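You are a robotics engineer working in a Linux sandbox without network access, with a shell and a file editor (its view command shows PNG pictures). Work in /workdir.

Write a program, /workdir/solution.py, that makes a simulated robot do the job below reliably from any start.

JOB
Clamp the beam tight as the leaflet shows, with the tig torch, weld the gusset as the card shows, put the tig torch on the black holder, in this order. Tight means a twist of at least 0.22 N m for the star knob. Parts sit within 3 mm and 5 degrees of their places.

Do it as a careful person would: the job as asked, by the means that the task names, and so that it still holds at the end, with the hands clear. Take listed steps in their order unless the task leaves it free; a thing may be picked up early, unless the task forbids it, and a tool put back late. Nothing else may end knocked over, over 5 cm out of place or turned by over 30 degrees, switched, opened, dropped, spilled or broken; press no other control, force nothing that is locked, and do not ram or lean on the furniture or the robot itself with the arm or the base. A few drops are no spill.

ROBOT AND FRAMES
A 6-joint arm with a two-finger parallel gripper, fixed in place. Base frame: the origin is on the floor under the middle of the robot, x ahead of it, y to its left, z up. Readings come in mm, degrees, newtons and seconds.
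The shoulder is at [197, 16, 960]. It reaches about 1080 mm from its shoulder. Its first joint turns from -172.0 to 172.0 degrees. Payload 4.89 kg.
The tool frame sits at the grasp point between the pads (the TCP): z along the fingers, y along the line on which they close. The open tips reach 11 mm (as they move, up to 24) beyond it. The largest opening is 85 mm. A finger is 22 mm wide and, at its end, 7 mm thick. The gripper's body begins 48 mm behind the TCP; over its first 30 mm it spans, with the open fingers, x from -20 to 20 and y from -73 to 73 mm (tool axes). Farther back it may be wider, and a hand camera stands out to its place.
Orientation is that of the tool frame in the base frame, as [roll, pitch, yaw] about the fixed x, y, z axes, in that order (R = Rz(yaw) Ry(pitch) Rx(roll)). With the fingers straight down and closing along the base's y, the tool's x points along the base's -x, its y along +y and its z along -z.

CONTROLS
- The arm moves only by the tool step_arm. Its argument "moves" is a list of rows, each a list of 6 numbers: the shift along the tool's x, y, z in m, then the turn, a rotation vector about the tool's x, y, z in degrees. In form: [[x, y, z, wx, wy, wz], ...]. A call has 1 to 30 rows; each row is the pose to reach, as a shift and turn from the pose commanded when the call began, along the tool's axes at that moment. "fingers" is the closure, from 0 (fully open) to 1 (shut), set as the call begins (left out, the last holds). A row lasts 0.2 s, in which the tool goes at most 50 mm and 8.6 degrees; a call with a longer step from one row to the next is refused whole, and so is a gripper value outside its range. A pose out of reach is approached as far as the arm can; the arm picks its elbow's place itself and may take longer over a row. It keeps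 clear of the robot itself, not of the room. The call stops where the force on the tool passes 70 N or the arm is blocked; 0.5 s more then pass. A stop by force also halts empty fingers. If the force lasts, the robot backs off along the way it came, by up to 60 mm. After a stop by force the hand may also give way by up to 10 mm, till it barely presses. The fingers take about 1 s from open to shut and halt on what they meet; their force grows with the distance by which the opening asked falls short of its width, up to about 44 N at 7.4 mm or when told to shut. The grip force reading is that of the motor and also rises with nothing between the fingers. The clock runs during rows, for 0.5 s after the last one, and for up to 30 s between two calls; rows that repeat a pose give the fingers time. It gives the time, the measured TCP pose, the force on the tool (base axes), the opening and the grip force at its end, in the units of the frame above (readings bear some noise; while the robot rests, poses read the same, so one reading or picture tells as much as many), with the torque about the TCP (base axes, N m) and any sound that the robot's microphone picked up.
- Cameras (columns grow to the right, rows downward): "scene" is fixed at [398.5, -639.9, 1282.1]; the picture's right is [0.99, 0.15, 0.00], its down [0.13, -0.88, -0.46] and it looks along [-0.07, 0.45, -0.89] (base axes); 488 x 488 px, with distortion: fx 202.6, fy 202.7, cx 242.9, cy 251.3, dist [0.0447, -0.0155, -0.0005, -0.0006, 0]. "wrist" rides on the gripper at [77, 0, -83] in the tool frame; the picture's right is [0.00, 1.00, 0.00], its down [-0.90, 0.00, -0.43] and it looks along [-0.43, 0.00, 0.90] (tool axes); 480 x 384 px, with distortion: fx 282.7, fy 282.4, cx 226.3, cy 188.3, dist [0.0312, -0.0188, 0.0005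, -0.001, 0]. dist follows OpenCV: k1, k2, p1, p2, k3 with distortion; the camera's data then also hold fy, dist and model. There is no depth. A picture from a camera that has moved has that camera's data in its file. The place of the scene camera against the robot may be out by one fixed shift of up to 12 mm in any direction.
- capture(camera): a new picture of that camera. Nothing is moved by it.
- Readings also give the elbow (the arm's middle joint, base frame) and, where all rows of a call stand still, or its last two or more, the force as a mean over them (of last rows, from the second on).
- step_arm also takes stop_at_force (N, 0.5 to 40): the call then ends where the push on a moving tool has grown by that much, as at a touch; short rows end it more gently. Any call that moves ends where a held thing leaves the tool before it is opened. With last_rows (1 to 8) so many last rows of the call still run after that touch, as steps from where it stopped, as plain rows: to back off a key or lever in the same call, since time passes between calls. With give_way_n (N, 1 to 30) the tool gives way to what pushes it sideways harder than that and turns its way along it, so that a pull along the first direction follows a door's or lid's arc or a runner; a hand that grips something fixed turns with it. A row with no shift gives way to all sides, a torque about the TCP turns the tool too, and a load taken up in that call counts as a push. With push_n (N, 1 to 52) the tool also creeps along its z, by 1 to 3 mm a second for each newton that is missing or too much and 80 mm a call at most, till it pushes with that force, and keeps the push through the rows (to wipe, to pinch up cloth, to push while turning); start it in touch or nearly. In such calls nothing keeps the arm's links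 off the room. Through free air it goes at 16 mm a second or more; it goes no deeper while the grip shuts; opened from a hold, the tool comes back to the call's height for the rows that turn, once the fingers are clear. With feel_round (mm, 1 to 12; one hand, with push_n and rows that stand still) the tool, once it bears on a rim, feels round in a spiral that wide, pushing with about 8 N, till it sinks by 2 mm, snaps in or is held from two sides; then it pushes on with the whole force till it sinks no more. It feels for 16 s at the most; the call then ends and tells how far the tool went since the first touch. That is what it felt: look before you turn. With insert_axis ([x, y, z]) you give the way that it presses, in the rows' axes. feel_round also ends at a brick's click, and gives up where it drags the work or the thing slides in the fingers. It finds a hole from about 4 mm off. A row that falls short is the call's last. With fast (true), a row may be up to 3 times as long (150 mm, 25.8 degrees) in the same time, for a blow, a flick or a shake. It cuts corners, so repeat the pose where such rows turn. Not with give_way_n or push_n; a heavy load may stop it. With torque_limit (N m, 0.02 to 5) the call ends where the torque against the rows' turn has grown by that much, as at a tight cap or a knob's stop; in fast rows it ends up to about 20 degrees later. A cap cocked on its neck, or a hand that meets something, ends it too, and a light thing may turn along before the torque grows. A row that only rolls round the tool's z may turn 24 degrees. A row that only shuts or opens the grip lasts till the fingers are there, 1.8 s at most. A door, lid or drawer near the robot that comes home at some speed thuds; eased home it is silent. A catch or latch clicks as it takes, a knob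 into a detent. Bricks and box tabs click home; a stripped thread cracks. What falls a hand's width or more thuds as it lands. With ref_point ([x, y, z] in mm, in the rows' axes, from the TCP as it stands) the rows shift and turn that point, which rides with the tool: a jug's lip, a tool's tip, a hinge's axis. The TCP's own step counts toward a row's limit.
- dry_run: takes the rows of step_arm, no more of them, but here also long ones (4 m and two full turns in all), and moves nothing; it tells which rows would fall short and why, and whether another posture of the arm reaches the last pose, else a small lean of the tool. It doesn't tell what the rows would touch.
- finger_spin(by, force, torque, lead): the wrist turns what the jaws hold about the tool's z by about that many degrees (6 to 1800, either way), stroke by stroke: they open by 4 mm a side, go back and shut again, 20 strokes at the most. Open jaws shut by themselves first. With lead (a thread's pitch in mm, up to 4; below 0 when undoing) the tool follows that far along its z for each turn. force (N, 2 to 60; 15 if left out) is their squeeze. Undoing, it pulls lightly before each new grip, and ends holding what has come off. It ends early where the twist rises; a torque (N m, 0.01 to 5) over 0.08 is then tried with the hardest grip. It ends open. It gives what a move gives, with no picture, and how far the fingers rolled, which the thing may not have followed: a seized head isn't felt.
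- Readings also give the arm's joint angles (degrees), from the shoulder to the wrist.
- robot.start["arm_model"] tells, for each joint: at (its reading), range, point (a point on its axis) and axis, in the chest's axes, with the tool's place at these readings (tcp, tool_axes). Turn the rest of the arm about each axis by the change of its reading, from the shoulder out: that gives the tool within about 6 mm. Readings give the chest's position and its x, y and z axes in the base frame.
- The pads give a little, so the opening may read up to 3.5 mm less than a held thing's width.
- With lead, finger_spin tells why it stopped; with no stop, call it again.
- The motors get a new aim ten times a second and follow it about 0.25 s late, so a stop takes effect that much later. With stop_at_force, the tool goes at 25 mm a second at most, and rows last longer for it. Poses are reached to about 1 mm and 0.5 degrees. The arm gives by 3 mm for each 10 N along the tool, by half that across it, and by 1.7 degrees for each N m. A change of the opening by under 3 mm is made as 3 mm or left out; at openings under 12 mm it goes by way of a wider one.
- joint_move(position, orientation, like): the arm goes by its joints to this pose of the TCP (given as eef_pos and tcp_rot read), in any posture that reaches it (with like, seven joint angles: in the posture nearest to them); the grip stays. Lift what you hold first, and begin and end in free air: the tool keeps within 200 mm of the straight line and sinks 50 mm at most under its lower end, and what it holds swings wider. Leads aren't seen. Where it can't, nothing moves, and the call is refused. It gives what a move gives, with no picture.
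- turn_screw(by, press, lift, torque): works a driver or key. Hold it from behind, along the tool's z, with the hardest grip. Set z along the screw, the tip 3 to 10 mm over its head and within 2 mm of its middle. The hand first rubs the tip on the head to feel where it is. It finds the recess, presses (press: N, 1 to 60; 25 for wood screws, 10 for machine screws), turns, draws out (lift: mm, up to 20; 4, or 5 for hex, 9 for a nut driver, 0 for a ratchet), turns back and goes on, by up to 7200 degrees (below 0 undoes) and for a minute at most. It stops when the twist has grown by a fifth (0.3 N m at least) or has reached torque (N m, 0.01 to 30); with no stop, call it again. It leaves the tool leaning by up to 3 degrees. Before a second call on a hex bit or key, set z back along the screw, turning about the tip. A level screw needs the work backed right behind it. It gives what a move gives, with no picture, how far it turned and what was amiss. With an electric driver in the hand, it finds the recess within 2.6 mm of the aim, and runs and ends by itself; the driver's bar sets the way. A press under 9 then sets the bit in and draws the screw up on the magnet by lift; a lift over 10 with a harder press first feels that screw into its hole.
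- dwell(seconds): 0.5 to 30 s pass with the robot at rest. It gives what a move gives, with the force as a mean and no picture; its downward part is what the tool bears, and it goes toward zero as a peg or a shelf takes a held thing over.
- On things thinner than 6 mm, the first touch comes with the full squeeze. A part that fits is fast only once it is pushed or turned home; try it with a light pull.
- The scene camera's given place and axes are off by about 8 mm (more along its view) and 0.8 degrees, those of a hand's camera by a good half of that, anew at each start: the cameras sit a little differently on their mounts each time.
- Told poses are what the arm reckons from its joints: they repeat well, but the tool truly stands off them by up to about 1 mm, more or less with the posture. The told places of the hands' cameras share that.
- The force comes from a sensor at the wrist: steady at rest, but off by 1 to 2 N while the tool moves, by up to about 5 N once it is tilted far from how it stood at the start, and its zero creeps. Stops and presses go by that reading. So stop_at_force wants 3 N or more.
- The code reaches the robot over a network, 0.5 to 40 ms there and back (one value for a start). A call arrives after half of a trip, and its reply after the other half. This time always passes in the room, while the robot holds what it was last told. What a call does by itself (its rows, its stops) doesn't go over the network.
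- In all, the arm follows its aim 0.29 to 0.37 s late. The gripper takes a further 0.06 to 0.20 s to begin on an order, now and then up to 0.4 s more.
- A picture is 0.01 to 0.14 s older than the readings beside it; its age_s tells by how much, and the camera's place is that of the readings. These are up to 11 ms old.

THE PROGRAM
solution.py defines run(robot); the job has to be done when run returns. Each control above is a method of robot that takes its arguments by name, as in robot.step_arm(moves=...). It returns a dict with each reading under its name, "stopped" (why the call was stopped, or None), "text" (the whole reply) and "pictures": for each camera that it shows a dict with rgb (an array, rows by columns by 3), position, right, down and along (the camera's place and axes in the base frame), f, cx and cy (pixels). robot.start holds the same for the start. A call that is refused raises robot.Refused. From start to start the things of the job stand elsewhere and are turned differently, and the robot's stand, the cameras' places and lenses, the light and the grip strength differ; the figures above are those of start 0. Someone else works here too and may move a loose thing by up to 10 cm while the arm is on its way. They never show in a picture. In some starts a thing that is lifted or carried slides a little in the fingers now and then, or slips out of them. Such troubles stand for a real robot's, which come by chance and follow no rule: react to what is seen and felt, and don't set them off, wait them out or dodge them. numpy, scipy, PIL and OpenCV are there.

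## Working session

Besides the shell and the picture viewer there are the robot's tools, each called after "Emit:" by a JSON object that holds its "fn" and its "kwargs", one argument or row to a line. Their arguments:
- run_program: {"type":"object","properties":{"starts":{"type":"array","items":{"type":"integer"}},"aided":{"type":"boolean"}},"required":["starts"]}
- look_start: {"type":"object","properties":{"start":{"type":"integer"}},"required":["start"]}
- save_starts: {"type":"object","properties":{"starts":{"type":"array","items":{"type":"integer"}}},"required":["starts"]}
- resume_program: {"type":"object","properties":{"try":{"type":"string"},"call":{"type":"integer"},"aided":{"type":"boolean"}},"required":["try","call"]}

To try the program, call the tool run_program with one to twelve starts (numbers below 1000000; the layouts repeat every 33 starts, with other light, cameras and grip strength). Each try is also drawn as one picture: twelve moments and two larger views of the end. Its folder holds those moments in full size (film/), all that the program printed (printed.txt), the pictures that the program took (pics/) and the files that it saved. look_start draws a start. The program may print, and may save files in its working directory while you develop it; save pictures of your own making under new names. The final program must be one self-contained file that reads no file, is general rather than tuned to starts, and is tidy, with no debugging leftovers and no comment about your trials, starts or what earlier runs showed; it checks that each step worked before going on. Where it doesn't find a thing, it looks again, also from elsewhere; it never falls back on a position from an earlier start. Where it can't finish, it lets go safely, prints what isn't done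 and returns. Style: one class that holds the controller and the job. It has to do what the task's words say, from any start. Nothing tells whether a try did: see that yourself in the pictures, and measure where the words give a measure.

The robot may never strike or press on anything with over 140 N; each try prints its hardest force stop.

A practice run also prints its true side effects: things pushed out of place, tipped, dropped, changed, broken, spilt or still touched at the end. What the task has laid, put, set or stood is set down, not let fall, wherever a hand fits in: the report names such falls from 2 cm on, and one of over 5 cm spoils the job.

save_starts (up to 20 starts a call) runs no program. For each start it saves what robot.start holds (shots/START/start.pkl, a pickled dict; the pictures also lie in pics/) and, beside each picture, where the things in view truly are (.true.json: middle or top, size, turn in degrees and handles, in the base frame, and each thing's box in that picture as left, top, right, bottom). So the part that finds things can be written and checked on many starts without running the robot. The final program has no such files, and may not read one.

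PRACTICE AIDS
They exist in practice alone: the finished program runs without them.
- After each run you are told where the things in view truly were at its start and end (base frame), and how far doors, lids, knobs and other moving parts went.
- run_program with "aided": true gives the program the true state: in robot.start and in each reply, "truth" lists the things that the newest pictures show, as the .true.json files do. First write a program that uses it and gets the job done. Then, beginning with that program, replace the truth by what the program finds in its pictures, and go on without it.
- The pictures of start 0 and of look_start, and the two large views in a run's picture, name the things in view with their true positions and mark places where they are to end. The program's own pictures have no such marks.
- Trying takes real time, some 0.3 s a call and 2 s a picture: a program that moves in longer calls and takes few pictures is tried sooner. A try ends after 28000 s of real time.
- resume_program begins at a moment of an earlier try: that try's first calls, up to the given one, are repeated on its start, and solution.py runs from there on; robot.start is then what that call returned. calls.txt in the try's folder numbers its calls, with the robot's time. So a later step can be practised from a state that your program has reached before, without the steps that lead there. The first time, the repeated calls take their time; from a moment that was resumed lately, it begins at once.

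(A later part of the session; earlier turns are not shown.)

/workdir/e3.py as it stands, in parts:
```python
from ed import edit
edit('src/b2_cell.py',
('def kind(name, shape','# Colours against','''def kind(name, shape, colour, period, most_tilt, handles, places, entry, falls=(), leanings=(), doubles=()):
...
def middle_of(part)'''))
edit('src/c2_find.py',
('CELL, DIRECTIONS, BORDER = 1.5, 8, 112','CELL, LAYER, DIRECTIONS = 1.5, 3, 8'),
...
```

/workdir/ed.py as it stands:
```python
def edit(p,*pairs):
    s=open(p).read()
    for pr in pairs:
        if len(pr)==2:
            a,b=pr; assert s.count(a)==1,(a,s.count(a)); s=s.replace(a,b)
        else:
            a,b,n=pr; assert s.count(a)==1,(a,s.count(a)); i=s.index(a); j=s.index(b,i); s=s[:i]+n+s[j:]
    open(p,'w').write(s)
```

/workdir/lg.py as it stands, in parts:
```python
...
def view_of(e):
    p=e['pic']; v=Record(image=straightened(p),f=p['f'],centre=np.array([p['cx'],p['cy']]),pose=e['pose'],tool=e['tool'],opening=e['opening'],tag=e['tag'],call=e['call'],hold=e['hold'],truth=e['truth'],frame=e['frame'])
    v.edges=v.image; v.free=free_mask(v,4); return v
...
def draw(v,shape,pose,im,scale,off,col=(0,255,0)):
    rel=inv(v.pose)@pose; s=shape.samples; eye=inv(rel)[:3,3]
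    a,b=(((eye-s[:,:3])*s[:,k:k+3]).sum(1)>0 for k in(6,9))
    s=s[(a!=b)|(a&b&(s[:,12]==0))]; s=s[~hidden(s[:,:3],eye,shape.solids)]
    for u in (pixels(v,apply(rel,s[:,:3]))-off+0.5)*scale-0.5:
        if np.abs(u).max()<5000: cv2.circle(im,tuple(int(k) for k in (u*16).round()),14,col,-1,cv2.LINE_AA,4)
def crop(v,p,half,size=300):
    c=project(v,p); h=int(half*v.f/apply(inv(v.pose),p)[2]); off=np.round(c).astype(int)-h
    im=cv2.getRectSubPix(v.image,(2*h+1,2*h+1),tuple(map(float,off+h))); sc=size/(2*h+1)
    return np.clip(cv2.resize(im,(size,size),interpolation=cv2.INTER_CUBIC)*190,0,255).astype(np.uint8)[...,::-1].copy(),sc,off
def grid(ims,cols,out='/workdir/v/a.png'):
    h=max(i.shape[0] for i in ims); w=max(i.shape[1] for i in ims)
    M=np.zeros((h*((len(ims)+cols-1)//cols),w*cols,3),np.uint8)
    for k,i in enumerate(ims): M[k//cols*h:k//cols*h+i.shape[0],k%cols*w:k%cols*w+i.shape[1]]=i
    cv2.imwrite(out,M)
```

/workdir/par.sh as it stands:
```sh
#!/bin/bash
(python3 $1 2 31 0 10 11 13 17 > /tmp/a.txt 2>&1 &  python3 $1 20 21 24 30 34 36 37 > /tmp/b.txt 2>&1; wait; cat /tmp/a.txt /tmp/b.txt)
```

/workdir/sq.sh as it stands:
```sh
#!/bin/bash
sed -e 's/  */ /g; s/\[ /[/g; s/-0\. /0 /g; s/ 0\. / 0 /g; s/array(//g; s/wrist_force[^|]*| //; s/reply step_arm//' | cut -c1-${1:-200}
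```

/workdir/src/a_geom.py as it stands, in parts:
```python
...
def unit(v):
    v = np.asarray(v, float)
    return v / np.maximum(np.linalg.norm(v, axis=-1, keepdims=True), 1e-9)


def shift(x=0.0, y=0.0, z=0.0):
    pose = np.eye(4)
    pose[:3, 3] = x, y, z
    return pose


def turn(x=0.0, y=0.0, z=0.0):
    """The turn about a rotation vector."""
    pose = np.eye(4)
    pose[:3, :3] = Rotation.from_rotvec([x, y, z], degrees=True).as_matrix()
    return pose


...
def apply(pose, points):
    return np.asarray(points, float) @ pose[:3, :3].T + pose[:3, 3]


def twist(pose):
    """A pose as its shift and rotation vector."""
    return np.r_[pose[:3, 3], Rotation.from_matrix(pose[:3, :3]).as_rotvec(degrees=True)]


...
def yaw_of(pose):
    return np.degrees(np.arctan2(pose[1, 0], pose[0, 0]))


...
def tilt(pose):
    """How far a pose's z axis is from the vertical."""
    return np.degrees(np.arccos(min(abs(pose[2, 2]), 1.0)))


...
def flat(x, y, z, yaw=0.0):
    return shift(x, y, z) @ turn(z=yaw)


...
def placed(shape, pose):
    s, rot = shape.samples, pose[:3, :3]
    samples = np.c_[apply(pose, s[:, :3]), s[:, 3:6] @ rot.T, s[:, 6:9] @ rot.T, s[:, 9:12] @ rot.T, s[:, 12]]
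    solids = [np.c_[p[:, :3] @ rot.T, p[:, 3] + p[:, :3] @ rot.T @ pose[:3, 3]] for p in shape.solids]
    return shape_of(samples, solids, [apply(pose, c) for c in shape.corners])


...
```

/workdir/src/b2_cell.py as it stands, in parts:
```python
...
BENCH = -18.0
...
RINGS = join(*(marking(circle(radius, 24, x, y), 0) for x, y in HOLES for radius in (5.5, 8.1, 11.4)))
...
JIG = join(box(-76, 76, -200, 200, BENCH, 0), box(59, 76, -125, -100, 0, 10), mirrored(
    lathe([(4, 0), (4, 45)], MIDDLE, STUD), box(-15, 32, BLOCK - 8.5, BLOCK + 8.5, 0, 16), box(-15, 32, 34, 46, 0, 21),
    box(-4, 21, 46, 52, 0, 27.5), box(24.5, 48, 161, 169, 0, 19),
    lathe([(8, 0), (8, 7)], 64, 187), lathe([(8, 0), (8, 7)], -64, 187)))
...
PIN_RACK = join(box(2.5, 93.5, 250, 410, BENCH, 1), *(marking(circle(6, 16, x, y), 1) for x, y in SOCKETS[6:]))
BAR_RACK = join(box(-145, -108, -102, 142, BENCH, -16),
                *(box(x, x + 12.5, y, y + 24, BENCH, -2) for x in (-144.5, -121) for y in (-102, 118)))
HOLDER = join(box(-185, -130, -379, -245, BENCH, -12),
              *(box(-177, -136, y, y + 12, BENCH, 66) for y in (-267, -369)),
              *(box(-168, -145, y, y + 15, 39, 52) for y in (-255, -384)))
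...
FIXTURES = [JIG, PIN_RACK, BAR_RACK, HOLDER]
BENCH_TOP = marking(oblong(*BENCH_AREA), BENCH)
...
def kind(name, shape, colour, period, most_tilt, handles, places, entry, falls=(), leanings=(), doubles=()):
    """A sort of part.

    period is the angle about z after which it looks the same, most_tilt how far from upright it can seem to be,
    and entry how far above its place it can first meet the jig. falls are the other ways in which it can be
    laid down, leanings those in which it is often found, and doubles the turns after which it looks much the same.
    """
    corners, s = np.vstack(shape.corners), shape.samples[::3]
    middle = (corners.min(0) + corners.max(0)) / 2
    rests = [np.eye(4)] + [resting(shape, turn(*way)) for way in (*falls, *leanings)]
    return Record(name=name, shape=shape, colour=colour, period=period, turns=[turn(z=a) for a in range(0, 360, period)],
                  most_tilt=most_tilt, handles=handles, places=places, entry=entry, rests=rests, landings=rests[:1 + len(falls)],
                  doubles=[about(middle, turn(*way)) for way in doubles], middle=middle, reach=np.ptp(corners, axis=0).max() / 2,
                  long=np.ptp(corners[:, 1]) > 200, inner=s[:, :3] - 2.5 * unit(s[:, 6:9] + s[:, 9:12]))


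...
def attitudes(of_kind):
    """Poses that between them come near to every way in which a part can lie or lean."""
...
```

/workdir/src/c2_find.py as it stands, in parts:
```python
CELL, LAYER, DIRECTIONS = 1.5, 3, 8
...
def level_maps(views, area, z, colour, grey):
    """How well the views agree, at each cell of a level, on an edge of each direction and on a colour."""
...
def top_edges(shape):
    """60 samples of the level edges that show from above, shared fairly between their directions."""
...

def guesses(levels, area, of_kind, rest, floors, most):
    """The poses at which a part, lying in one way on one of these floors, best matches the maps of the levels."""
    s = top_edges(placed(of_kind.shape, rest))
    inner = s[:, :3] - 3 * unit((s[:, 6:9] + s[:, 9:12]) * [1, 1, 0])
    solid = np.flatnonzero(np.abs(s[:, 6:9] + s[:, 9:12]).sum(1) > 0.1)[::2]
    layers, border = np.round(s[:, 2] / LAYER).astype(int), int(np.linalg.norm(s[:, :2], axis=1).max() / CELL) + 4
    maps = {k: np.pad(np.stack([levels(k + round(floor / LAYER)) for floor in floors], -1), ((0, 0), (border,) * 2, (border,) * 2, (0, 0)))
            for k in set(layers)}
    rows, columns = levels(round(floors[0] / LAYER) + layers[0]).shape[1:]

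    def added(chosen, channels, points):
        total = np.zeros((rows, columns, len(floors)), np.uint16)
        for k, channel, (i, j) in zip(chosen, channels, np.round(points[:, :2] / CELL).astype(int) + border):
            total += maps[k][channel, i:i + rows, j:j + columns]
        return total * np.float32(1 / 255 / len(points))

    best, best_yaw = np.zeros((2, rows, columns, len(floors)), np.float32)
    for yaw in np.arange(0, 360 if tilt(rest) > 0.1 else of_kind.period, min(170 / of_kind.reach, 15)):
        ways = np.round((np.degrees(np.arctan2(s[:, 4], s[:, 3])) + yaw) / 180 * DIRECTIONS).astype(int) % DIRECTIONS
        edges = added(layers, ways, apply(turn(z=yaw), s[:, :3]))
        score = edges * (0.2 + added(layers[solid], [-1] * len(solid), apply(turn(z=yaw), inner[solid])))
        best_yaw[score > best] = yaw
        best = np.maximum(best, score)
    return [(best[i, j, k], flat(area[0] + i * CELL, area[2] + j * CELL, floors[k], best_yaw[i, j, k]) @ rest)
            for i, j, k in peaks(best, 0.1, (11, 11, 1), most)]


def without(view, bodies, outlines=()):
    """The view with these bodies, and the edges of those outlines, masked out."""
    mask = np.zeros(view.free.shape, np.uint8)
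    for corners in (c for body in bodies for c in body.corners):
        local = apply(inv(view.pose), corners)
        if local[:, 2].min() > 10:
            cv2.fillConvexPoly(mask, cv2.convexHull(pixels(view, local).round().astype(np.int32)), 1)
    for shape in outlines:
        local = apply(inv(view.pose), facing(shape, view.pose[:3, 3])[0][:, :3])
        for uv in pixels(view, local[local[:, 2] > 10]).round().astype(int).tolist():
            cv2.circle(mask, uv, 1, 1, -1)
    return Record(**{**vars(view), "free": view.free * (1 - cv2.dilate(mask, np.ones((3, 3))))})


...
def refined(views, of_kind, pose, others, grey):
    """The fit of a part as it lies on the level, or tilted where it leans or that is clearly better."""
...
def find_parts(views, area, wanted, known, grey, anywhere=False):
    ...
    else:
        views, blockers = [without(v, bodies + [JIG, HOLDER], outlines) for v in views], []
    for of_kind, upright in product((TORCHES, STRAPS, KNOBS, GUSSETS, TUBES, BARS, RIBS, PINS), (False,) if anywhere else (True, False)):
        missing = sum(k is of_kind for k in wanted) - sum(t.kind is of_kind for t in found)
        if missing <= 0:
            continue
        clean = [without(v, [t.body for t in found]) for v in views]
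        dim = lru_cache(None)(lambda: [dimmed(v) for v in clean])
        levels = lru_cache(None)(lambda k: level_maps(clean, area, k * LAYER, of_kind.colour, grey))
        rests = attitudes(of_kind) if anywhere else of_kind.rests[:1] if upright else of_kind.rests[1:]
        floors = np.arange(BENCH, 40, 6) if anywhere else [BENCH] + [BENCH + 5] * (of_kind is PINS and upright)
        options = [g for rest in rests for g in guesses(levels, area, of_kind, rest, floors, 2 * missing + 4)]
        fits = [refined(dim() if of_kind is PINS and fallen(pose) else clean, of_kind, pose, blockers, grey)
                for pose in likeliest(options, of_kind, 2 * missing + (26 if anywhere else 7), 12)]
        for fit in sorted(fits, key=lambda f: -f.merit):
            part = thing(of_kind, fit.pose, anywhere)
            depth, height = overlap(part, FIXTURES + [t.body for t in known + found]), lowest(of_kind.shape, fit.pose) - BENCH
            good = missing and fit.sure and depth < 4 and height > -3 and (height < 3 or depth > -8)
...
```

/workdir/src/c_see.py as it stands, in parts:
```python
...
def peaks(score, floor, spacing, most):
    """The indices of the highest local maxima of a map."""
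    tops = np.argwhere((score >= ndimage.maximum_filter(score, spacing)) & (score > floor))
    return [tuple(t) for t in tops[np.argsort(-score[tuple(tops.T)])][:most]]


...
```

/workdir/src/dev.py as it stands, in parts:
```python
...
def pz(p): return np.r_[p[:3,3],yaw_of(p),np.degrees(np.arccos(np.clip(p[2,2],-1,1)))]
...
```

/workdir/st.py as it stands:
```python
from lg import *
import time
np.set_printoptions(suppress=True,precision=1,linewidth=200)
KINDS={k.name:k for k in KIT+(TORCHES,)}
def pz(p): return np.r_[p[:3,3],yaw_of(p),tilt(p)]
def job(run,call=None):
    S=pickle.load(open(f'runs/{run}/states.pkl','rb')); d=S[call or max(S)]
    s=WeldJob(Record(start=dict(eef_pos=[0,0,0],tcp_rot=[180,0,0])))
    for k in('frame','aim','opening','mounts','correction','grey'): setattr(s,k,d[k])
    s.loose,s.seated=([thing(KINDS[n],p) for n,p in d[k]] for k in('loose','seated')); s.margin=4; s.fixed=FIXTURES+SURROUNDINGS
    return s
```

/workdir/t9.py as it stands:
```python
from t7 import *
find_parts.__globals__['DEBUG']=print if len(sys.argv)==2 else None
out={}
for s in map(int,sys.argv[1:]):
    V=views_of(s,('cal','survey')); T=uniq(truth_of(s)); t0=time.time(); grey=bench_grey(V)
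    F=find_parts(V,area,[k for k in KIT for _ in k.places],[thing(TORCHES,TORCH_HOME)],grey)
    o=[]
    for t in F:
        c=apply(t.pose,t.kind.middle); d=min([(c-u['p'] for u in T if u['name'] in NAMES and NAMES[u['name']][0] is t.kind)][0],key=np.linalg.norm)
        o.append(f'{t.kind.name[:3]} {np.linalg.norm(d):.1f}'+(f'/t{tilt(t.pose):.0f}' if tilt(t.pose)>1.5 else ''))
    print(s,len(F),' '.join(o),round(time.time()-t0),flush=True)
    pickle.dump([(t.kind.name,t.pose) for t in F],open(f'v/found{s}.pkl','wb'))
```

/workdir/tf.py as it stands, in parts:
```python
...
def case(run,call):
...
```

```bash
cd /workdir && cat lg.py lv.py tp.py rep.sh ch.sh dd.sh
```

```text
from off import *
globals().update({k:v for k,v in load_src('a_geom','b_arm','b2_cell','c_see','c2_find','d_job').items() if k!='__name__'})
def view_of(e):
    p=e['pic']; v=Record(image=straightened(p),f=p['f'],centre=np.array([p['cx'],p['cy']]),pose=e['pose'],tool=e['tool'],opening=e['opening'],tag=e['tag'],call=e['call'],hold=e['hold'],truth=e['truth'],frame=e['frame'])
    v.edges=v.image; v.free=free_mask(v,4); return v
def logviews(run,pat=''):
    import re
    return [view_of(e) for e in pickle.load(open(f'/workdir/runs/{run}/log.pkl','rb')) if re.search(pat,e['tag'])]
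def rect(v,o,ex,ey,w,h,res,tick=10):
    X,Y=np.meshgrid(np.arange(0,w,res),np.arange(0,h,res)); P=np.array(o)+X[...,None]*np.array(ex)+Y[...,None]*np.array(ey)
    im=cv2.remap(v.image,project(v,P).astype(np.float32),None,cv2.INTER_CUBIC); im=(np.clip(im*0.8,0,1)**0.7*255).astype(np.uint8)[...,::-1].copy()
    for a in np.arange(0,w,tick):
        cv2.putText(im,f'{(np.array(o)+a*np.array(ex))@np.abs(ex):.0f}',(int(a/res),10),0,.33,(0,0,255),1)
        for b in np.arange(0,h,tick): cv2.circle(im,(int(a/res),int(b/res)),1,(0,255,0),-1)
    for b in np.arange(tick,h,tick): cv2.putText(im,f'{(np.array(o)+b*np.array(ey))@np.abs(ey):.0f}',(0,int(b/res)),0,.33,(0,0,255),1)
    return im
def draw(v,shape,pose,im,scale,off,col=(0,255,0)):
    rel=inv(v.pose)@pose; s=shape.samples; eye=inv(rel)[:3,3]
    a,b=(((eye-s[:,:3])*s[:,k:k+3]).sum(1)>0 for k in(6,9))
    s=s[(a!=b)|(a&b&(s[:,12]==0))]; s=s[~hidden(s[:,:3],eye,shape.solids)]
    for u in (pixels(v,apply(rel,s[:,:3]))-off+0.5)*scale-0.5:
        if np.abs(u).max()<5000: cv2.circle(im,tuple(int(k) for k in (u*16).round()),14,col,-1,cv2.LINE_AA,4)
def crop(v,p,half,size=300):
    c=project(v,p); h=int(half*v.f/apply(inv(v.pose),p)[2]); off=np.round(c).astype(int)-h
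    im=cv2.getRectSubPix(v.image,(2*h+1,2*h+1),tuple(map(float,off+h))); sc=size/(2*h+1)
    return np.clip(cv2.resize(im,(size,size),interpolation=cv2.INTER_CUBIC)*190,0,255).astype(np.uint8)[...,::-1].copy(),sc,off
def grid(ims,cols,out='/workdir/v/a.png'):
    h=max(i.shape[0] for i in ims); w=max(i.shape[1] for i in ims)
    M=np.zeros((h*((len(ims)+cols-1)//cols),w*cols,3),np.uint8)
    for k,i in enumerate(ims): M[k//cols*h:k//cols*h+i.shape[0],k%cols*w:k%cols*w+i.shape[1]]=i
    cv2.imwrite(out,M)
import pickle,sys,cv2,numpy as np
# lv.py run cols scale pattern [first last]
L=pickle.load(open(sys.argv[1]+'/log.pkl','rb')); cols=int(sys.argv[2]); sc=float(sys.argv[3])
import re
E=[e for e in L if re.search(sys.argv[4],e['tag'])]
if len(sys.argv)>5: E=[e for e in E if int(sys.argv[5])<=e['call']<=int(sys.argv[6])]
ims=[]
for e in E:
    im=cv2.resize(np.array(e['pic']['rgb'],np.uint8)[::-1,::-1,::-1].copy(),None,fx=sc,fy=sc,interpolation=cv2.INTER_CUBIC if sc>1 else cv2.INTER_AREA)
    cv2.putText(im,f"{e['call']} {e['tag']}",(3,14),0,.5,(0,255,255),1); ims.append(im)
while len(ims)%cols: ims.append(ims[0]*0)
cv2.imwrite('v/a.png',np.vstack([np.hstack(ims[i:i+cols]) for i in range(0,len(ims),cols)]))
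from lg import *
import time,os
NAMES={'locating pin':(PINS,22.5,0),'short square tube':(TUBES,12.5,90),'flat bar':(BARS,12.5,90),'channel rib':(RIBS,12.5,0),'gusset':(GUSSETS,13,90),'clamp strap':(STRAPS,6,0),'star knob':(KNOBS,12.5,0)}
K={k.name:k for k in KIT}
def make(s):
    O,a,R,T=layout(s); F=flat(*O,758,np.degrees(a))
    j=WeldJob(Record(start=dict(eef_pos=[0,0,0],tcp_rot=[180,0,0]))); j.frame=F; j.aim=hand(0,0,150,0); j.fixed=FIXTURES+SURROUNDINGS
    j.loose=[thing(TORCHES,TORCH_HOME)]
    f=[f'v/found{x}.pkl' for x in (s,s+33) if os.path.exists(f'v/found{x}.pkl')]
    if f: j.loose+=[thing(K[n],p) for n,p in pickle.load(open(f[0],'rb'))]
    else:
        for t in T:
            if t['name'] in NAMES:
                k,h,b=NAMES[t['name']]; p=apply(inv(F),t['centre']); th=thing(k,flat(*(p-[0,0,h]),t['yaw']-np.degrees(a)+b))
                if not any(np.linalg.norm(u.pose[:3,3]-th.pose[:3,3])<4 for u in j.loose): j.loose.append(th)
    return j
def lean(t): return f'{tilt(t):.0f}'
def sim(s):
    j=make(s); o=[]; t0=time.time(); miss=[k.name for k in j.missing()]
    for k in KIT+(TORCHES,):
        for place in sorted(k.places,key=lambda p:-np.linalg.norm((j.frame@p)[:2,3]-SHOULDER[:2])):
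            if not any(t.kind is k for t in j.loose): continue
            for _ in range(5):
                t1=time.time(); p=j.next_move(k,place)
                if p is None:
                    o.append(f'FAIL {k.name} {[middle_of(t).round() for t in j.loose if t.kind is k]}'); j.forget([t for t in j.loose if t.kind is k][0]); j.seated.append(thing(k,place)); break
                dt=time.time()-t1
                if p.grip is None:
                    o.append(f'PUSH {p.part.kind.name}{middle_of(p.part)[:2].round()} by {(p.place-p.part.pose)[:2,3].round()} l{lean(p.start)} c{p.cost:.1f} {dt:.0f}s'); j.forget(p.part); j.loose.append(thing(p.part.kind,p.place)); continue
                j.opening=min(j.opening,p.opening); r1=j.route(shift(z=HOVER)@p.grip.tool); j.opening=p.grip.width
                j.forget(p.part); j.load=Record(kind=p.part.kind,hold=p.grip.hold); j.aim=shift(z=32)@p.grip.tool
                r2=j.route(j.over(p.place,k.entry+12)); j.opening=p.release
                if r1 is None or r2 is None: o.append(f'NOROUTE {k.name} {r1 is None} {r2 is None}')
                j.aim=shift(z=HOVER)@p.place@inv(p.grip.hold); j.load=None; j.forget(p.part)
                if p.parking or p.cost>1.5 or dt>5: o.append(f'{"PARK " if p.parking else ""}{p.part.kind.name}{middle_of(p.part)[:2].round()} c{p.cost:.1f} l{lean(p.grip.tool)}/{lean(j.aim)} sk{p.grip.skew} gap{(p.opening-p.grip.width)/2:.1f} {dt:.0f}s')
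                (j.loose if p.parking else j.seated).append(thing(p.part.kind,p.place))
                if not p.parking: break
    print(s,f'{time.time()-t0:.0f}s',miss or '',' | '.join(o),flush=True)
if __name__=='__main__':
    for s in map(int,sys.argv[1:]): sim(s)
#!/bin/bash
# unusual lines of a dev log
python3 - "$@" <<'P' | ./sq.sh ${W:-210}
import sys,re
for f in sys.argv[1:]:
    print('##',f)
    for l in open(f'runs/{f}/dev.txt'):
        l=l.rstrip()
        nums=lambda s:[float(x) for x in re.findall(r'-?\d+\.?\d*',s)]
        show=False
        if re.search(r'\]  \. ',l) or '=====' in l or ' cal ' in l: continue
        if 'survey' in l: show=True
        elif '] plan' in l: show='PARK' in l or 'PUSH' in l or float(re.search(r' c([\d.]+)',l)[1])>2.5
        elif '] locate' in l: show='WIDE' in l
        elif 'hover' in l or '  sits' in l:
            d=nums(l[l.index(' d['):]); show=max(map(abs,d[:3]))>1.6 or max(map(abs,d[3:6]))>2.5 or d[6]<0.42
        elif 'grasped' in l or ' held ' in l and 'thing left' not in l:
            t=nums(l[l.index('true'):])if 'true' in l else [0]*5
            show='CHANGED' in l or (max(map(abs,t[:3]))>2.2+('w 22' in l) or abs(t[3]-t[4])>2.5)
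        elif ' take ' in l: show='False' in l
        elif 'felt at' in l: show=False
        elif ' lower ' in l:
            d=nums(l[l.index('lower'):]); show='False' in l or (abs(d[2])>1.6 and not 5<d[2]<8) or max(abs(d[0]),abs(d[1]))>1.6
        elif 'reply' in l: show=not('rolled' in l and ('stopped' not in l or 'rose to the torque' in l) and 'heard' not in l or 'sank and bears' in l)
        elif 'seam' in l:
            d=nums(l[l.index('seam'):]); l=l[:l.index('seam')]+f'seam {min(d)}..{max(d)}'; show=True
        elif 'TIGHT' in l: show='False' in l or abs(float(l.split()[-1]))>2.5
        else: show=True
        if show: print(l)
P
#!/bin/bash
# chaos digest: ./ch.sh run [from to]
python3 - "$@" <<'P' | ./sq.sh ${W:-150}
import sys,re
f=sys.argv[1]; lo,hi=(map(int,sys.argv[2:4]) if len(sys.argv)>2 else (0,99999))
prev=None; n=0
for l in open(f'runs/{f}/dev.txt'):
    m=re.match(r'\[(\d+) t=\d+\] *(.*)',l.rstrip())
    if not m: continue
    c,t=int(m[1]),m[2]
    if not lo<=c<=hi: continue
    if t.startswith('locate'): t=re.sub(r'locate (.*?) \[.*?\] -> ',r'loc \1 ',t); t=re.sub(r' d\[.*','',t)
    elif t.startswith('plan'): t=re.sub(r' skew 0| open.*/\d+','',t)
    elif t.startswith('survey'): t=t[:t.index(']')+1]
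    elif t.startswith('reply'):
        if 'left the tool' in t: t='REAL SLIP'
        else: continue
    elif t.startswith('lower False'): t='lower False %.0f'%float(re.findall(r'-?\d+\.?\d*',t)[2])
    elif not t.startswith(('CHAOS','TRUTH','GAVE','=====','take False','SITS False','TIGHT False')): continue
    if t==prev: continue
    prev=t; print(c,t)
P
./ch.sh "$@" | cut -c1-125 | awk '{k=$0; sub(/^[0-9]+ /,"",k); gsub(/[-0-9. ]+/,"",k); if ($2=="CHAOS"|| $2=="=====") delete c; c[k]++; if (c[k]<=2) print}'
```

```bash
cd /workdir && export OMP_NUM_THREADS=1 && (time ./par.sh t9.py) 2>&1 | cut -c1-260
```

```text
2 15 str 0.6 str 0.9 sta 0.5 sta 0.2 gus 0.6 squ 0.4 fla 0.4 rib 0.6 rib 0.4 pin 0.5 pin 0.2 pin 0.7 pin 0.2 pin 0.5 pin 2.0/t84 16
31 15 str 1.7 str 1.8 sta 1.3 sta 1.4 gus 1.9 squ 1.4 fla 1.6 rib 1.7 rib 1.3 pin 1.3 pin 1.0 pin 1.8 pin 1.2 pin 1.5 pin 0.4/t87 14
0 15 str 1.5 str 1.4 sta 1.7 sta 2.3 gus 1.9 squ 2.0 fla 2.1 rib 2.1 rib 2.7 pin 1.9 pin 2.4 pin 2.5 pin 2.7 pin 2.4 pin 2.9 10
10 15 str 1.3 str 1.3 sta 0.8 sta 1.6 gus 0.9 squ 7.0 fla 1.0 rib 1.3 rib 0.6 pin 1.4 pin 1.1 pin 1.0 pin 0.5 pin 0.9 pin 2.0/t90 15
11 15 str 1.4 str 1.1 sta 1.6 sta 1.6 gus 1.6 squ 1.8 fla 1.7 rib 1.6 rib 1.5 pin 1.7 pin 1.7 pin 1.8 pin 1.6 pin 1.7 pin 1.3/t90 14
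13 15 str 1.4 str 1.3 sta 1.7 sta 0.7 gus 0.9 squ 1.2 fla 1.2 rib 0.7 rib 1.0 pin 0.6 pin 0.9 pin 1.3 pin 0.4 pin 0.7 pin 0.8/t90 14
17 15 str 0.7 str 1.0 sta 1.3 sta 1.2 gus 0.6 squ 1.3 fla 1.2 rib 0.9 rib 0.9 pin 1.3 pin 0.9 pin 0.9 pin 1.3 pin 0.9 pin 1.1 11
20 15 str 0.9 str 1.4 sta 1.3 sta 1.5 gus 0.7 squ 1.3 fla 1.2 rib 1.0 rib 1.0 pin 1.4 pin 1.5 pin 1.1 pin 1.2 pin 1.5 pin 2.4/t82 17
21 15 str 0.9 str 1.5 sta 0.8 sta 0.8 gus 1.5 squ 1.0 fla 0.8 rib 1.4 rib 0.7 pin 0.7 pin 1.6 pin 1.5 pin 1.4 pin 1.5 pin 1.6 10
24 15 str 1.0 str 0.8 sta 0.6 sta 0.7 gus 1.0 squ 0.9 fla 1.2 rib 0.7 rib 1.1 pin 0.7 pin 1.1 pin 1.1 pin 1.5 pin 1.0 pin 0.6/t90 15
30 15 str 1.3 str 1.4 sta 1.5 sta 1.0 gus 0.7 squ 1.0 fla 1.2 rib 1.3 rib 1.3 pin 1.3 pin 1.2 pin 1.1 pin 1.5 pin 1.0 pin 1.2/t90 13
34 15 str 1.2 str 1.1 sta 1.4 sta 0.8 gus 1.3 squ 1.6 fla 3.3/t5 rib 1.4 rib 1.5 pin 1.3 pin 1.6 pin 1.3 pin 1.4 pin 1.9 pin 3.6/t64 14
36 15 str 0.5 str 0.6 sta 0.6 sta 0.5 gus 0.7 squ 1.0 fla 1.5 rib 0.2 rib 0.5 pin 1.4 pin 0.2 pin 0.5 pin 0.6 pin 0.7 pin 0.6 8
37 15 str 1.4 str 0.9 sta 0.6 sta 0.8 gus 1.0 squ 0.8 fla 0.9 rib 0.7 rib 0.5 pin 0.8 pin 0.7 pin 0.3 pin 0.7 pin 0.9 pin 1.0/t90 14

real	1m36.273s
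user	3m5.325s
sys	0m1.090s
```

```bash
cd /workdir && export OMP_NUM_THREADS=1 && python3 lv.py runs/025_start16 4 0.8 "loc rib" 225 270 && cp v/a.png v/b.png && python3 lv.py runs/025_start16 4 0.8 "loc tig" 1735 1750 && ./ch.sh 025_start16 215 270; ./ch.sh 025_start16 1715 1760
```

```text
216 ===== rib [8.5 -145. ]
216 plan rib [119.4 157.1 -18. 159.4 0 ] c0.3 lean 0/0 0s
224 CHAOS rib (0, 48)
237 loc rib WIDE upset [[110.9, 142.8, 7. , -167.2, 180. ])]
237 TRUTH [([110., 143., -4.]), 180)] est [111. 143. -5.]
237 plan rib [-48.7 365. -18. 137.6 0 ] c0.3 lean 0/0 0s
246 CHAOS rib way
266 loc rib WIDE upset []
266 TRUTH [([11., -120., 27.]), 90)] est None
1720 ===== weld
1725 loc tig torch m1 [[-156.5, -311.9, 60.1, 0.1, 0 ])]
1725 TRUTH [([-157., -296., 49.]), 0)] est [-157. -296. 47.]
1733 CHAOS tig torch (0, 0)
1748 loc tig torch WIDE []
1748 TRUTH [([-160., -296., 57.]), 25)] est None
```

View /workdir/v/b.png

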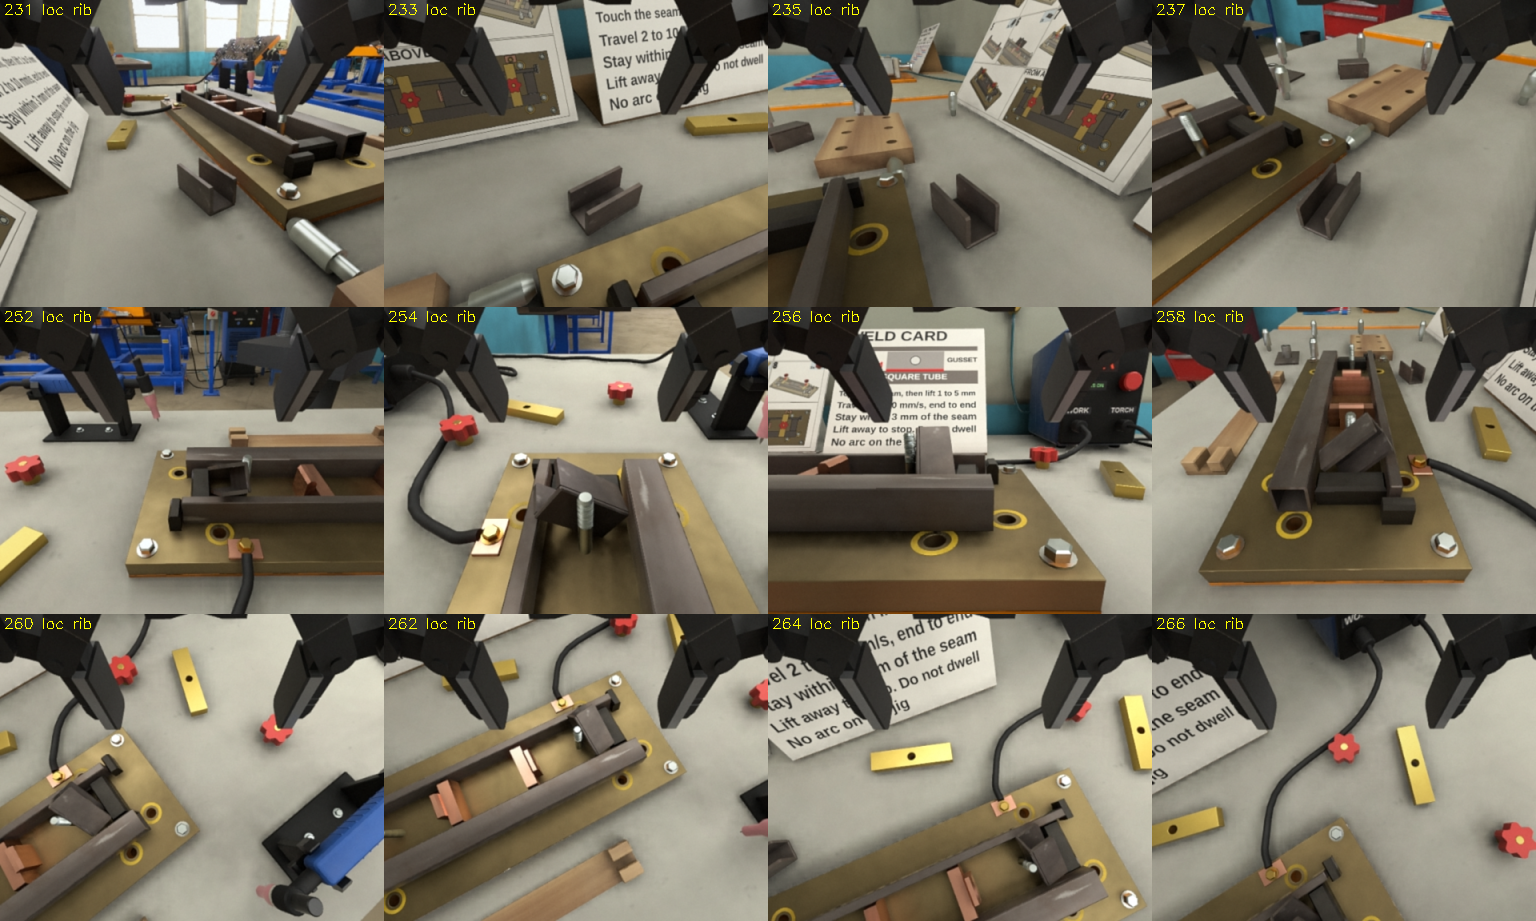

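View /workdir/v/a.png

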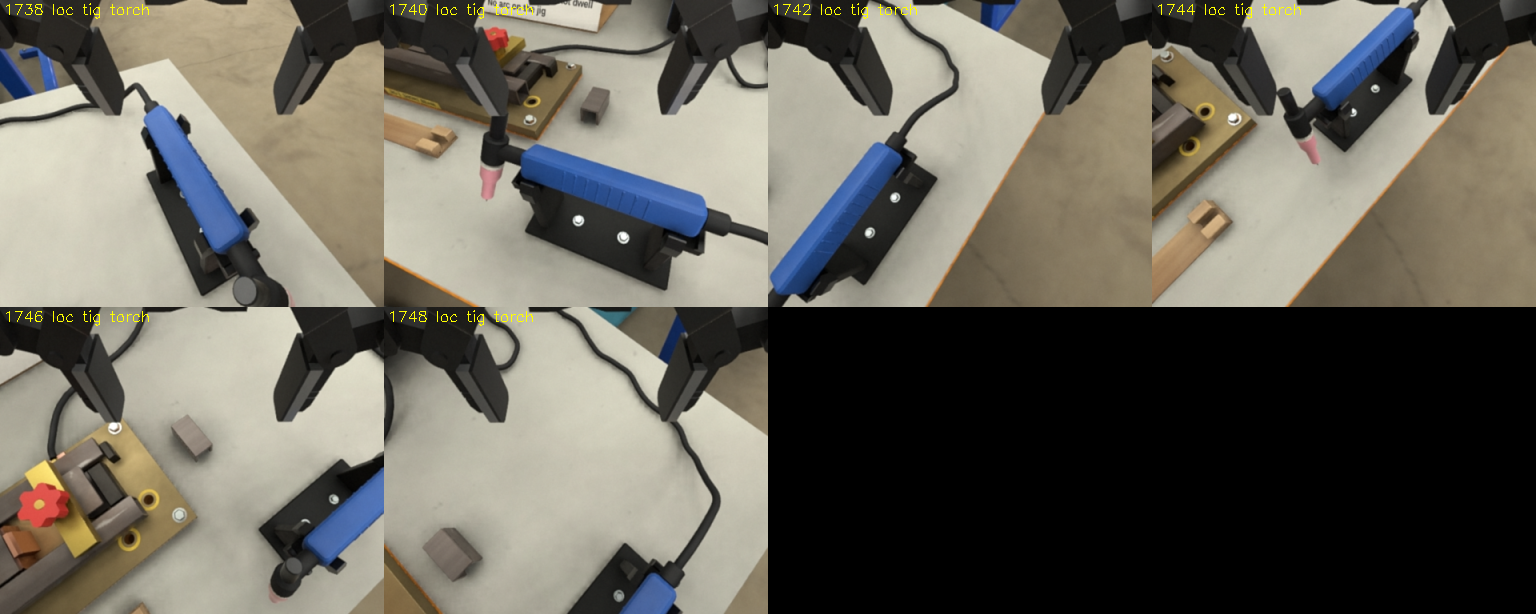

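```bash
cd /workdir && export OMP_NUM_THREADS=1 && cat > w16.py <<'E'
from tf import *
E,k,P,known,tr=case('025_start16',1748); V=[view_of(e) for e in E][:2]
grey=job('025_start16').grey; m=apply(P,k.middle); print(m,k.middle,k.reach,tr,len(attitudes(k)))
area=np.add.outer(m[:2],(-25,25)).ravel()
bodies=[t.body for t in known]
print([t.kind.name for t in known])
views=[without(v,[],[PIN_RACK,BAR_RACK,BENCH_TOP]+bodies+[JIG,RINGS,HOLDER]) for v in V]
levels=lru_cache(None)(lambda j: level_maps(views,area,j*LAYER,k.colour,grey))
for rest in attitudes(k):
    g=guesses(levels,area,k,rest,np.arange(BENCH,70,6),3)
    print(twist(rest).round(),[(round(float(s),2),apply(p,k.middle).round(),round(yaw_of(p))) for s,p in g])
E
python3 w16.py
```

```text
[-156.5 -296.5   47.2] [  0.   15.5 -12.8] 89.53909823398548 [(array([-160., -296.,   57.]), 25)] 31
['pin', 'pin', 'pin', 'pin', 'pin', 'pin', 'rib', 'square tube', 'flat bar', 'gusset', 'strap', 'strap', 'star knob', 'star knob']
[0. 0. 0. 0. 0. 0.] []
[ 13. -16.  11.   0.  90.   0.] []
[-13. -16.  11.   0. -90.   0.] []
[ 22. -11.  65. -26.  58.   0.] []
[  8. -23.  34.  25. -50.   0.] []
[-15. -21.  33.  37.  92.   0.] []
[-17. -12.  46. -10. -58.   0.] []
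[  2. -19.  22.  10.  57.   0.] []
[-29. -10.  43. -37. -91.  -0.] []
[ -2. -11.  87. -19. -12.   0.] []
[ -1. -21.  27.  15.  18.   0.] []
[  3. -20.  24.  16. -74.   0.] []
[ 24. -11.  34. -13.  75.   0.] []
[ 15. -22.  33.  34. -85.   0.] []
[ 14. -11.  60. -11.  43.   0.] []
[-12. -22.  32.  27.  67.   0.] []
[-25. -11.  49. -23. -71.   0.] []
[ 29. -11.  33. -26.  95.   0.] []
[ -2. -19.  22.  10. -49.   0.] []
[  3. -18.  20.  14. -98.  -0.] []
[-10. -16.  22.   2. -68.   0.] []
[ -7. -20.  24.  19.  83.   0.] []
[-19. -11.  70. -24. -50.   0.] []
[-25. -12.  26. -13. -83.   0.] []
[ 29. -11.  46. -33.  80.   0.] []
[ -6. -23.  33.  23.  42.   0.] []
[ 13. -14.  36.  -4.  60.   0.] []
[  0. -18.  18.  11.  99.   0.] []
[  6. -17.  17.   7.  75.   0.] []
[  4. -17.  38.   4.  40.   0.] []
[ -9. -13.  57.  -6. -36.   0.] []
```

```bash
cd /workdir && export OMP_NUM_THREADS=1 && cat > e4.py <<'E'
from ed import edit
edit('src/c2_find.py',
('def guesses(levels, area, of_kind, rest, floors, most):','def without(','''def border_for(of_kind):
    """By how many cells the maps have to reach beyond the area in which a part's middle may be."""
    return int((1.25 * of_kind.reach + 8) / CELL)


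def guesses(levels, area, of_kind, rest, floors, most):
    """The poses at which a part, lying in one way on one of these floors, best matches the maps of the levels."""
    s = top_edges(placed(of_kind.shape, rest))
    inner = s[:, :3] - 3 * unit((s[:, 6:9] + s[:, 9:12]) * [1, 1, 0])
    solid = np.flatnonzero(np.abs(s[:, 6:9] + s[:, 9:12]).sum(1) > 0.1)[::2]
    layers, border = np.round(s[:, 2] / LAYER).astype(int), border_for(of_kind)
    maps = {k: np.stack([levels(k + round(floor / LAYER)) for floor in floors], -1) for k in set(layers)}
    rows, columns = np.array(maps[layers[0]].shape[1:3]) - 2 * border

    def added(chosen, channels, points):
        total = np.zeros((rows, columns, len(floors)), np.uint16)
        for k, channel, (i, j) in zip(chosen, channels, np.round(points[:, :2] / CELL).astype(int) + border):
            total += maps[k][channel, i:i + rows, j:j + columns]
        return total * np.float32(1 / 255 / len(points))

    best, best_yaw = np.zeros((2, rows, columns, len(floors)), np.float32)
    for yaw in np.arange(0, 360 if tilt(rest) > 0.1 else of_kind.period, min(170 / of_kind.reach, 15)):
        ways = np.round((np.degrees(np.arctan2(s[:, 4], s[:, 3])) + yaw) / 180 * DIRECTIONS).astype(int) % DIRECTIONS
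        edges = added(layers, ways, apply(turn(z=yaw), s[:, :3]))
        score = edges * (0.2 + added(layers[solid], [-1] * len(solid), apply(turn(z=yaw), inner[solid])))
        best_yaw[score > best] = yaw
        best = np.maximum(best, score)
    return [(best[i, j, k], flat(area[0] + i * CELL, area[2] + j * CELL, floors[k], best_yaw[i, j, k]) @ rest)
            for i, j, k in peaks(best, 0.1, (11, 11, 1), most)]


'''),
('''        levels = lru_cache(None)(lambda k: level_maps(clean, area, k * LAYER, of_kind.colour, grey))
''','''        mapped = np.add(area, border_for(of_kind) * CELL * np.array([-1, 1, -1, 1]))
        levels = lru_cache(None)(lambda k: level_maps(clean, mapped, k * LAYER, of_kind.colour, grey))
'''))
edit('src/b2_cell.py',
("    rests = [np.eye(4)] + [resting","    rests = [shift(z=-corners[:, 2].min())] + [resting"))
E
python3 e4.py; (python3 tf.py 4 025_start16:1748:close 025_start16:266:close & python3 tf.py 4 025_start9:181:close 025_start16:266:wide; wait) 2>&1 | cut -c1-220
```

```text
start16 1748 close 4 tig torch true [([-160.0, -296.0, 57.0], 25)] found []  7s
    [-159. -297.   55.] 25 0 0.66 0.91 640 8.0 False
    [-160. -297.   55.] 25 0 0.66 0.91 642 8.0 False
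    [-154. -298.   52.] 0 0 0.45 0.91 587 7.5 False
    [-154. -293.   52.] 0 180 0.40 0.65 500 7.8 False
start16 266 close 4 rib true [([11.0, -120.0, 27.0], 90)] found [([11.0, -122.0, 25.0], 91)] 0.60 0.55 148 3s
    [  11. -122.   25.] 91 100 0.60 0.55 148 0.8 True
    [  11. -122.   25.] 91 100 0.60 0.55 148 3.5 0
    [  11. -122.   25.] 88 -80 0.47 0.60 142 3.5 0
    [  11. -122.   25.] 88 -80 0.47 0.61 142 3.5 0
start9 181 close 4 flat bar true [([-127.0, 20.0, -2.0], 0)] found [([-125.0, 20.0, -6.0], 0)] 0.63 0.78 313 17s
    [-121.   20.  -12.] 12 -160 0.73 0.79 337 4.8 False
    [-121.   22.  -11.] 12 -158 0.71 0.81 339 4.2 False
    [-121.   22.  -12.] 12 173 0.68 0.79 335 2.6 False
    [-122.   17.   -5.] 13 -156 0.68 0.79 385 3.1 False
start16 266 wide 4 rib true [([11.0, -120.0, 27.0], 90)] found []  28s
    [  -6. -129.    7.] 138 -165 0.37 0.78 70 13.7 False
    [   3. -124.   19.] 0 88 0.33 0.70 125 5.1 False
    [  -6. -129.   12.] 145 -159 0.33 0.82 97 12.6 False
    [ -12. -128.   10.] 47 11 0.25 0.87 93 12.9 False
```

```bash
cd /workdir && export OMP_NUM_THREADS=1 && cat > w16.py <<'E'
from tf import *
E,k,P,known,tr=case('025_start9',181); V=[view_of(e) for e in E][:4]
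grey=job('025_start9').grey; print(pz(P))
bodies=[t.body for t in known]
f=refined(V,k,P,FIXTURES+bodies,grey); print(pz(f.pose),f.support,f.seen)
views=[without(v,[],[PIN_RACK,BAR_RACK,BENCH_TOP]+bodies+[JIG,RINGS,HOLDER]) for v in V]
for z in (-4,-2,0,2,4,6):
    g=refined(views,k,shift(z=z)@P,FIXTURES+bodies,grey); print(z,pz(g.pose),g.support,g.seen)
ims=[]
for v,y in zip(V,(-140,-140,140,140)):
    im,sc,off=crop(v,apply(f.pose,(0,y,12)),60,480); draw(v,k.shape,f.pose,im,sc,off); draw(v,BAR_RACK,np.eye(4),im,sc,off,(255,0,0)); ims.append(im)
grid(ims,4)
E
python3 w16.py
```

```text
[-126.4   20.1  -18.5  179.8    0.2]
[-125.4   20.1  -17.4 -180.     0.2] 0.5774095983219064 348.8510900400422
-4 [-125.2   20.6  -17.4 -180.     0.2] 0.6356944874359468 325.54732835125816
-2 [-125.2   20.4  -17.4  180.     0.2] 0.6458970335301693 317.09900654535375
0 [-125.2   20.3  -17.4  180.     0.2] 0.6408319441380415 313.65733887110997
2 [-125.8   19.9  -15.3  180.     0.2] 0.5966050628141554 404.5318410576159
4 [-125.9   19.9  -14.9  180.     0.2] 0.5973639763652533 402.32682096819303
6 [-126.    20.   -14.3  180.     0.2] 0.5943428213660568 401.4085825003715
```

View /workdir/v/a.png

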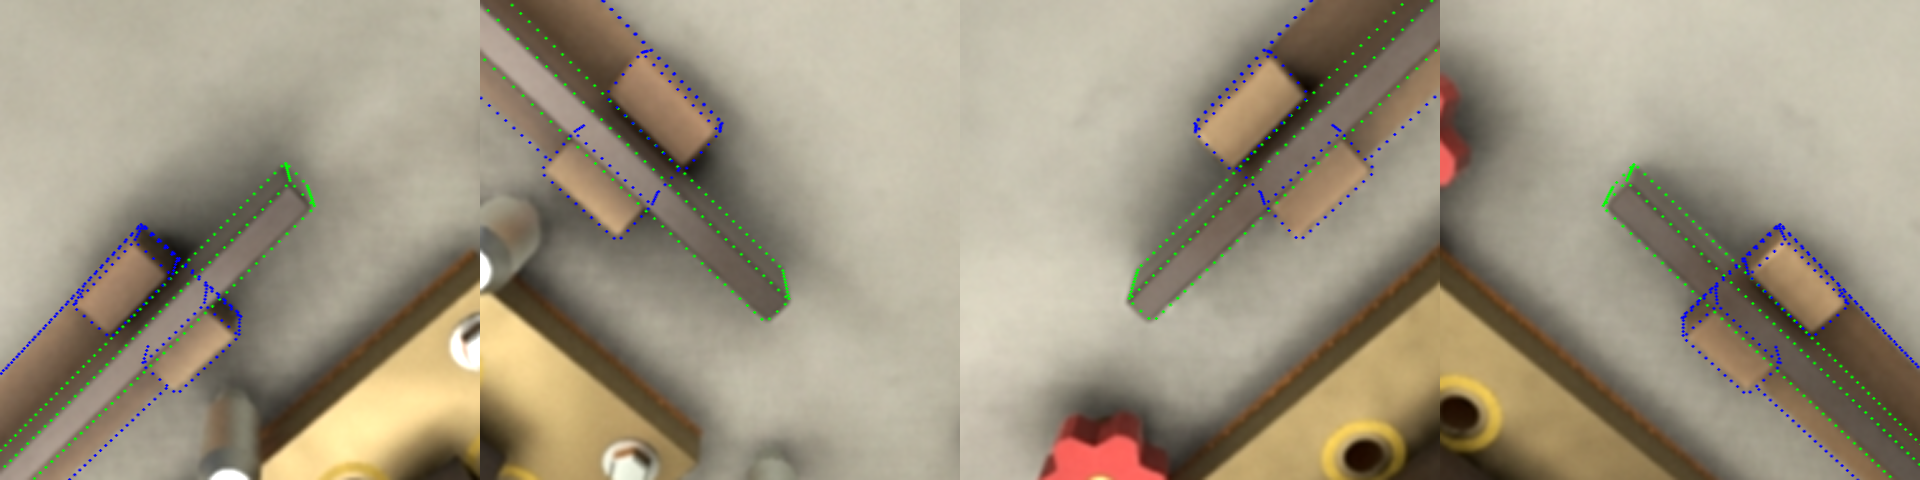

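```bash
cd /workdir && tail -42 runs/025_start5/dev.txt | cut -c1-330
```

```text
[2420 t=3724] CHAOS star knob (45, 0)
[2422 t=3726]    reply step_arm eef_pos: [786.2, -418.4, 822.2] | tcp_rot: [-163.3, 26.1, -53.2] | wrist_force: [-2.7, -1.7, 1.4] | width: 35.3 | out of reach, approached as far as the arm can: row 6 (row 6: joint 3 at its end (1 is at the shoulder); short by 2.0 mm and 3.0 degrees)
[2424 t=3731] locate star knob [ -66.6 -251.   -16.8    2.8   30.7] -> WIDE upset [] d[-0.1 -0.1  0.   0.   0.   0.1] sup 0.59 col 0.68 seen 104
[2424 t=3731]    TRUTH [(array([ -66., -258.,   -4.]), 0)] est None
[2424 t=3731] Traceback (most recent call last):
  File "solution.py", line 1837, in run
    try: a.run()
         ~~~~~^^
  File "solution.py", line 1685, in run
    self.clamp()
    ~~~~~~~~~~^^
  File "solution.py", line 1586, in clamp
    self.install(of_kind, place)
    ~~~~~~~~~~~~^^^^^^^^^^^^^^^^
  File "solution.py", line 1803, in install
    try: super().install(k,place)
         ~~~~~~~~~~~~~~~^^^^^^^^^
  File "solution.py", line 1740, in install
    s.checkpoint(); s.say('=====',k.name,place[:2,3]); return super().install(k,place)
                                                              ~~~~~~~~~~~~~~~^^^^^^^^^
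  File "solution.py", line 1569, in install
    part = self.put(plan) if self.take(plan) else None
                             ~~~~~~~~~^^^^^^
  File "solution.py", line 1828, in take
    return not s.dropped()
               ~~~~~~~~~^^
  File "solution.py", line 1406, in dropped
    self.survey(upset=True)
    ~~~~~~~~~~~^^^^^^^^^^^^
  File "solution.py", line 1737, in survey
    s.tag='survey'; t0=time.time(); super().survey(views,upset); s.say('survey missing',[k.name for k in s.missing()],[(t.kind.name,pz(t.pose)) for t in s.loose if tilt(t.pose)>3],round(time.time()-t0))
                                    ~~~~~~~~~~~~~~^^^^^^^^^^^^^
  File "solution.py", line 1195, in survey
    self.grey = bench_grey(views)
                ~~~~~~~~~~^^^^^^^
  File "solution.py", line 709, in bench_grey
    seen = np.vstack([sample(v.image, project(v, grid))[sample(v.free, project(v, grid)) > 0.99] for v in views])
    return _nx.concatenate(arrs, 0, dtype=dtype, casting=casting)
           ~~~~~~~~~~~~~~~^^^^^^^^^^^^^^^^^^^^^^^^^^^^^^^^^^^^^^^
ValueError: need at least one array to concatenate
```

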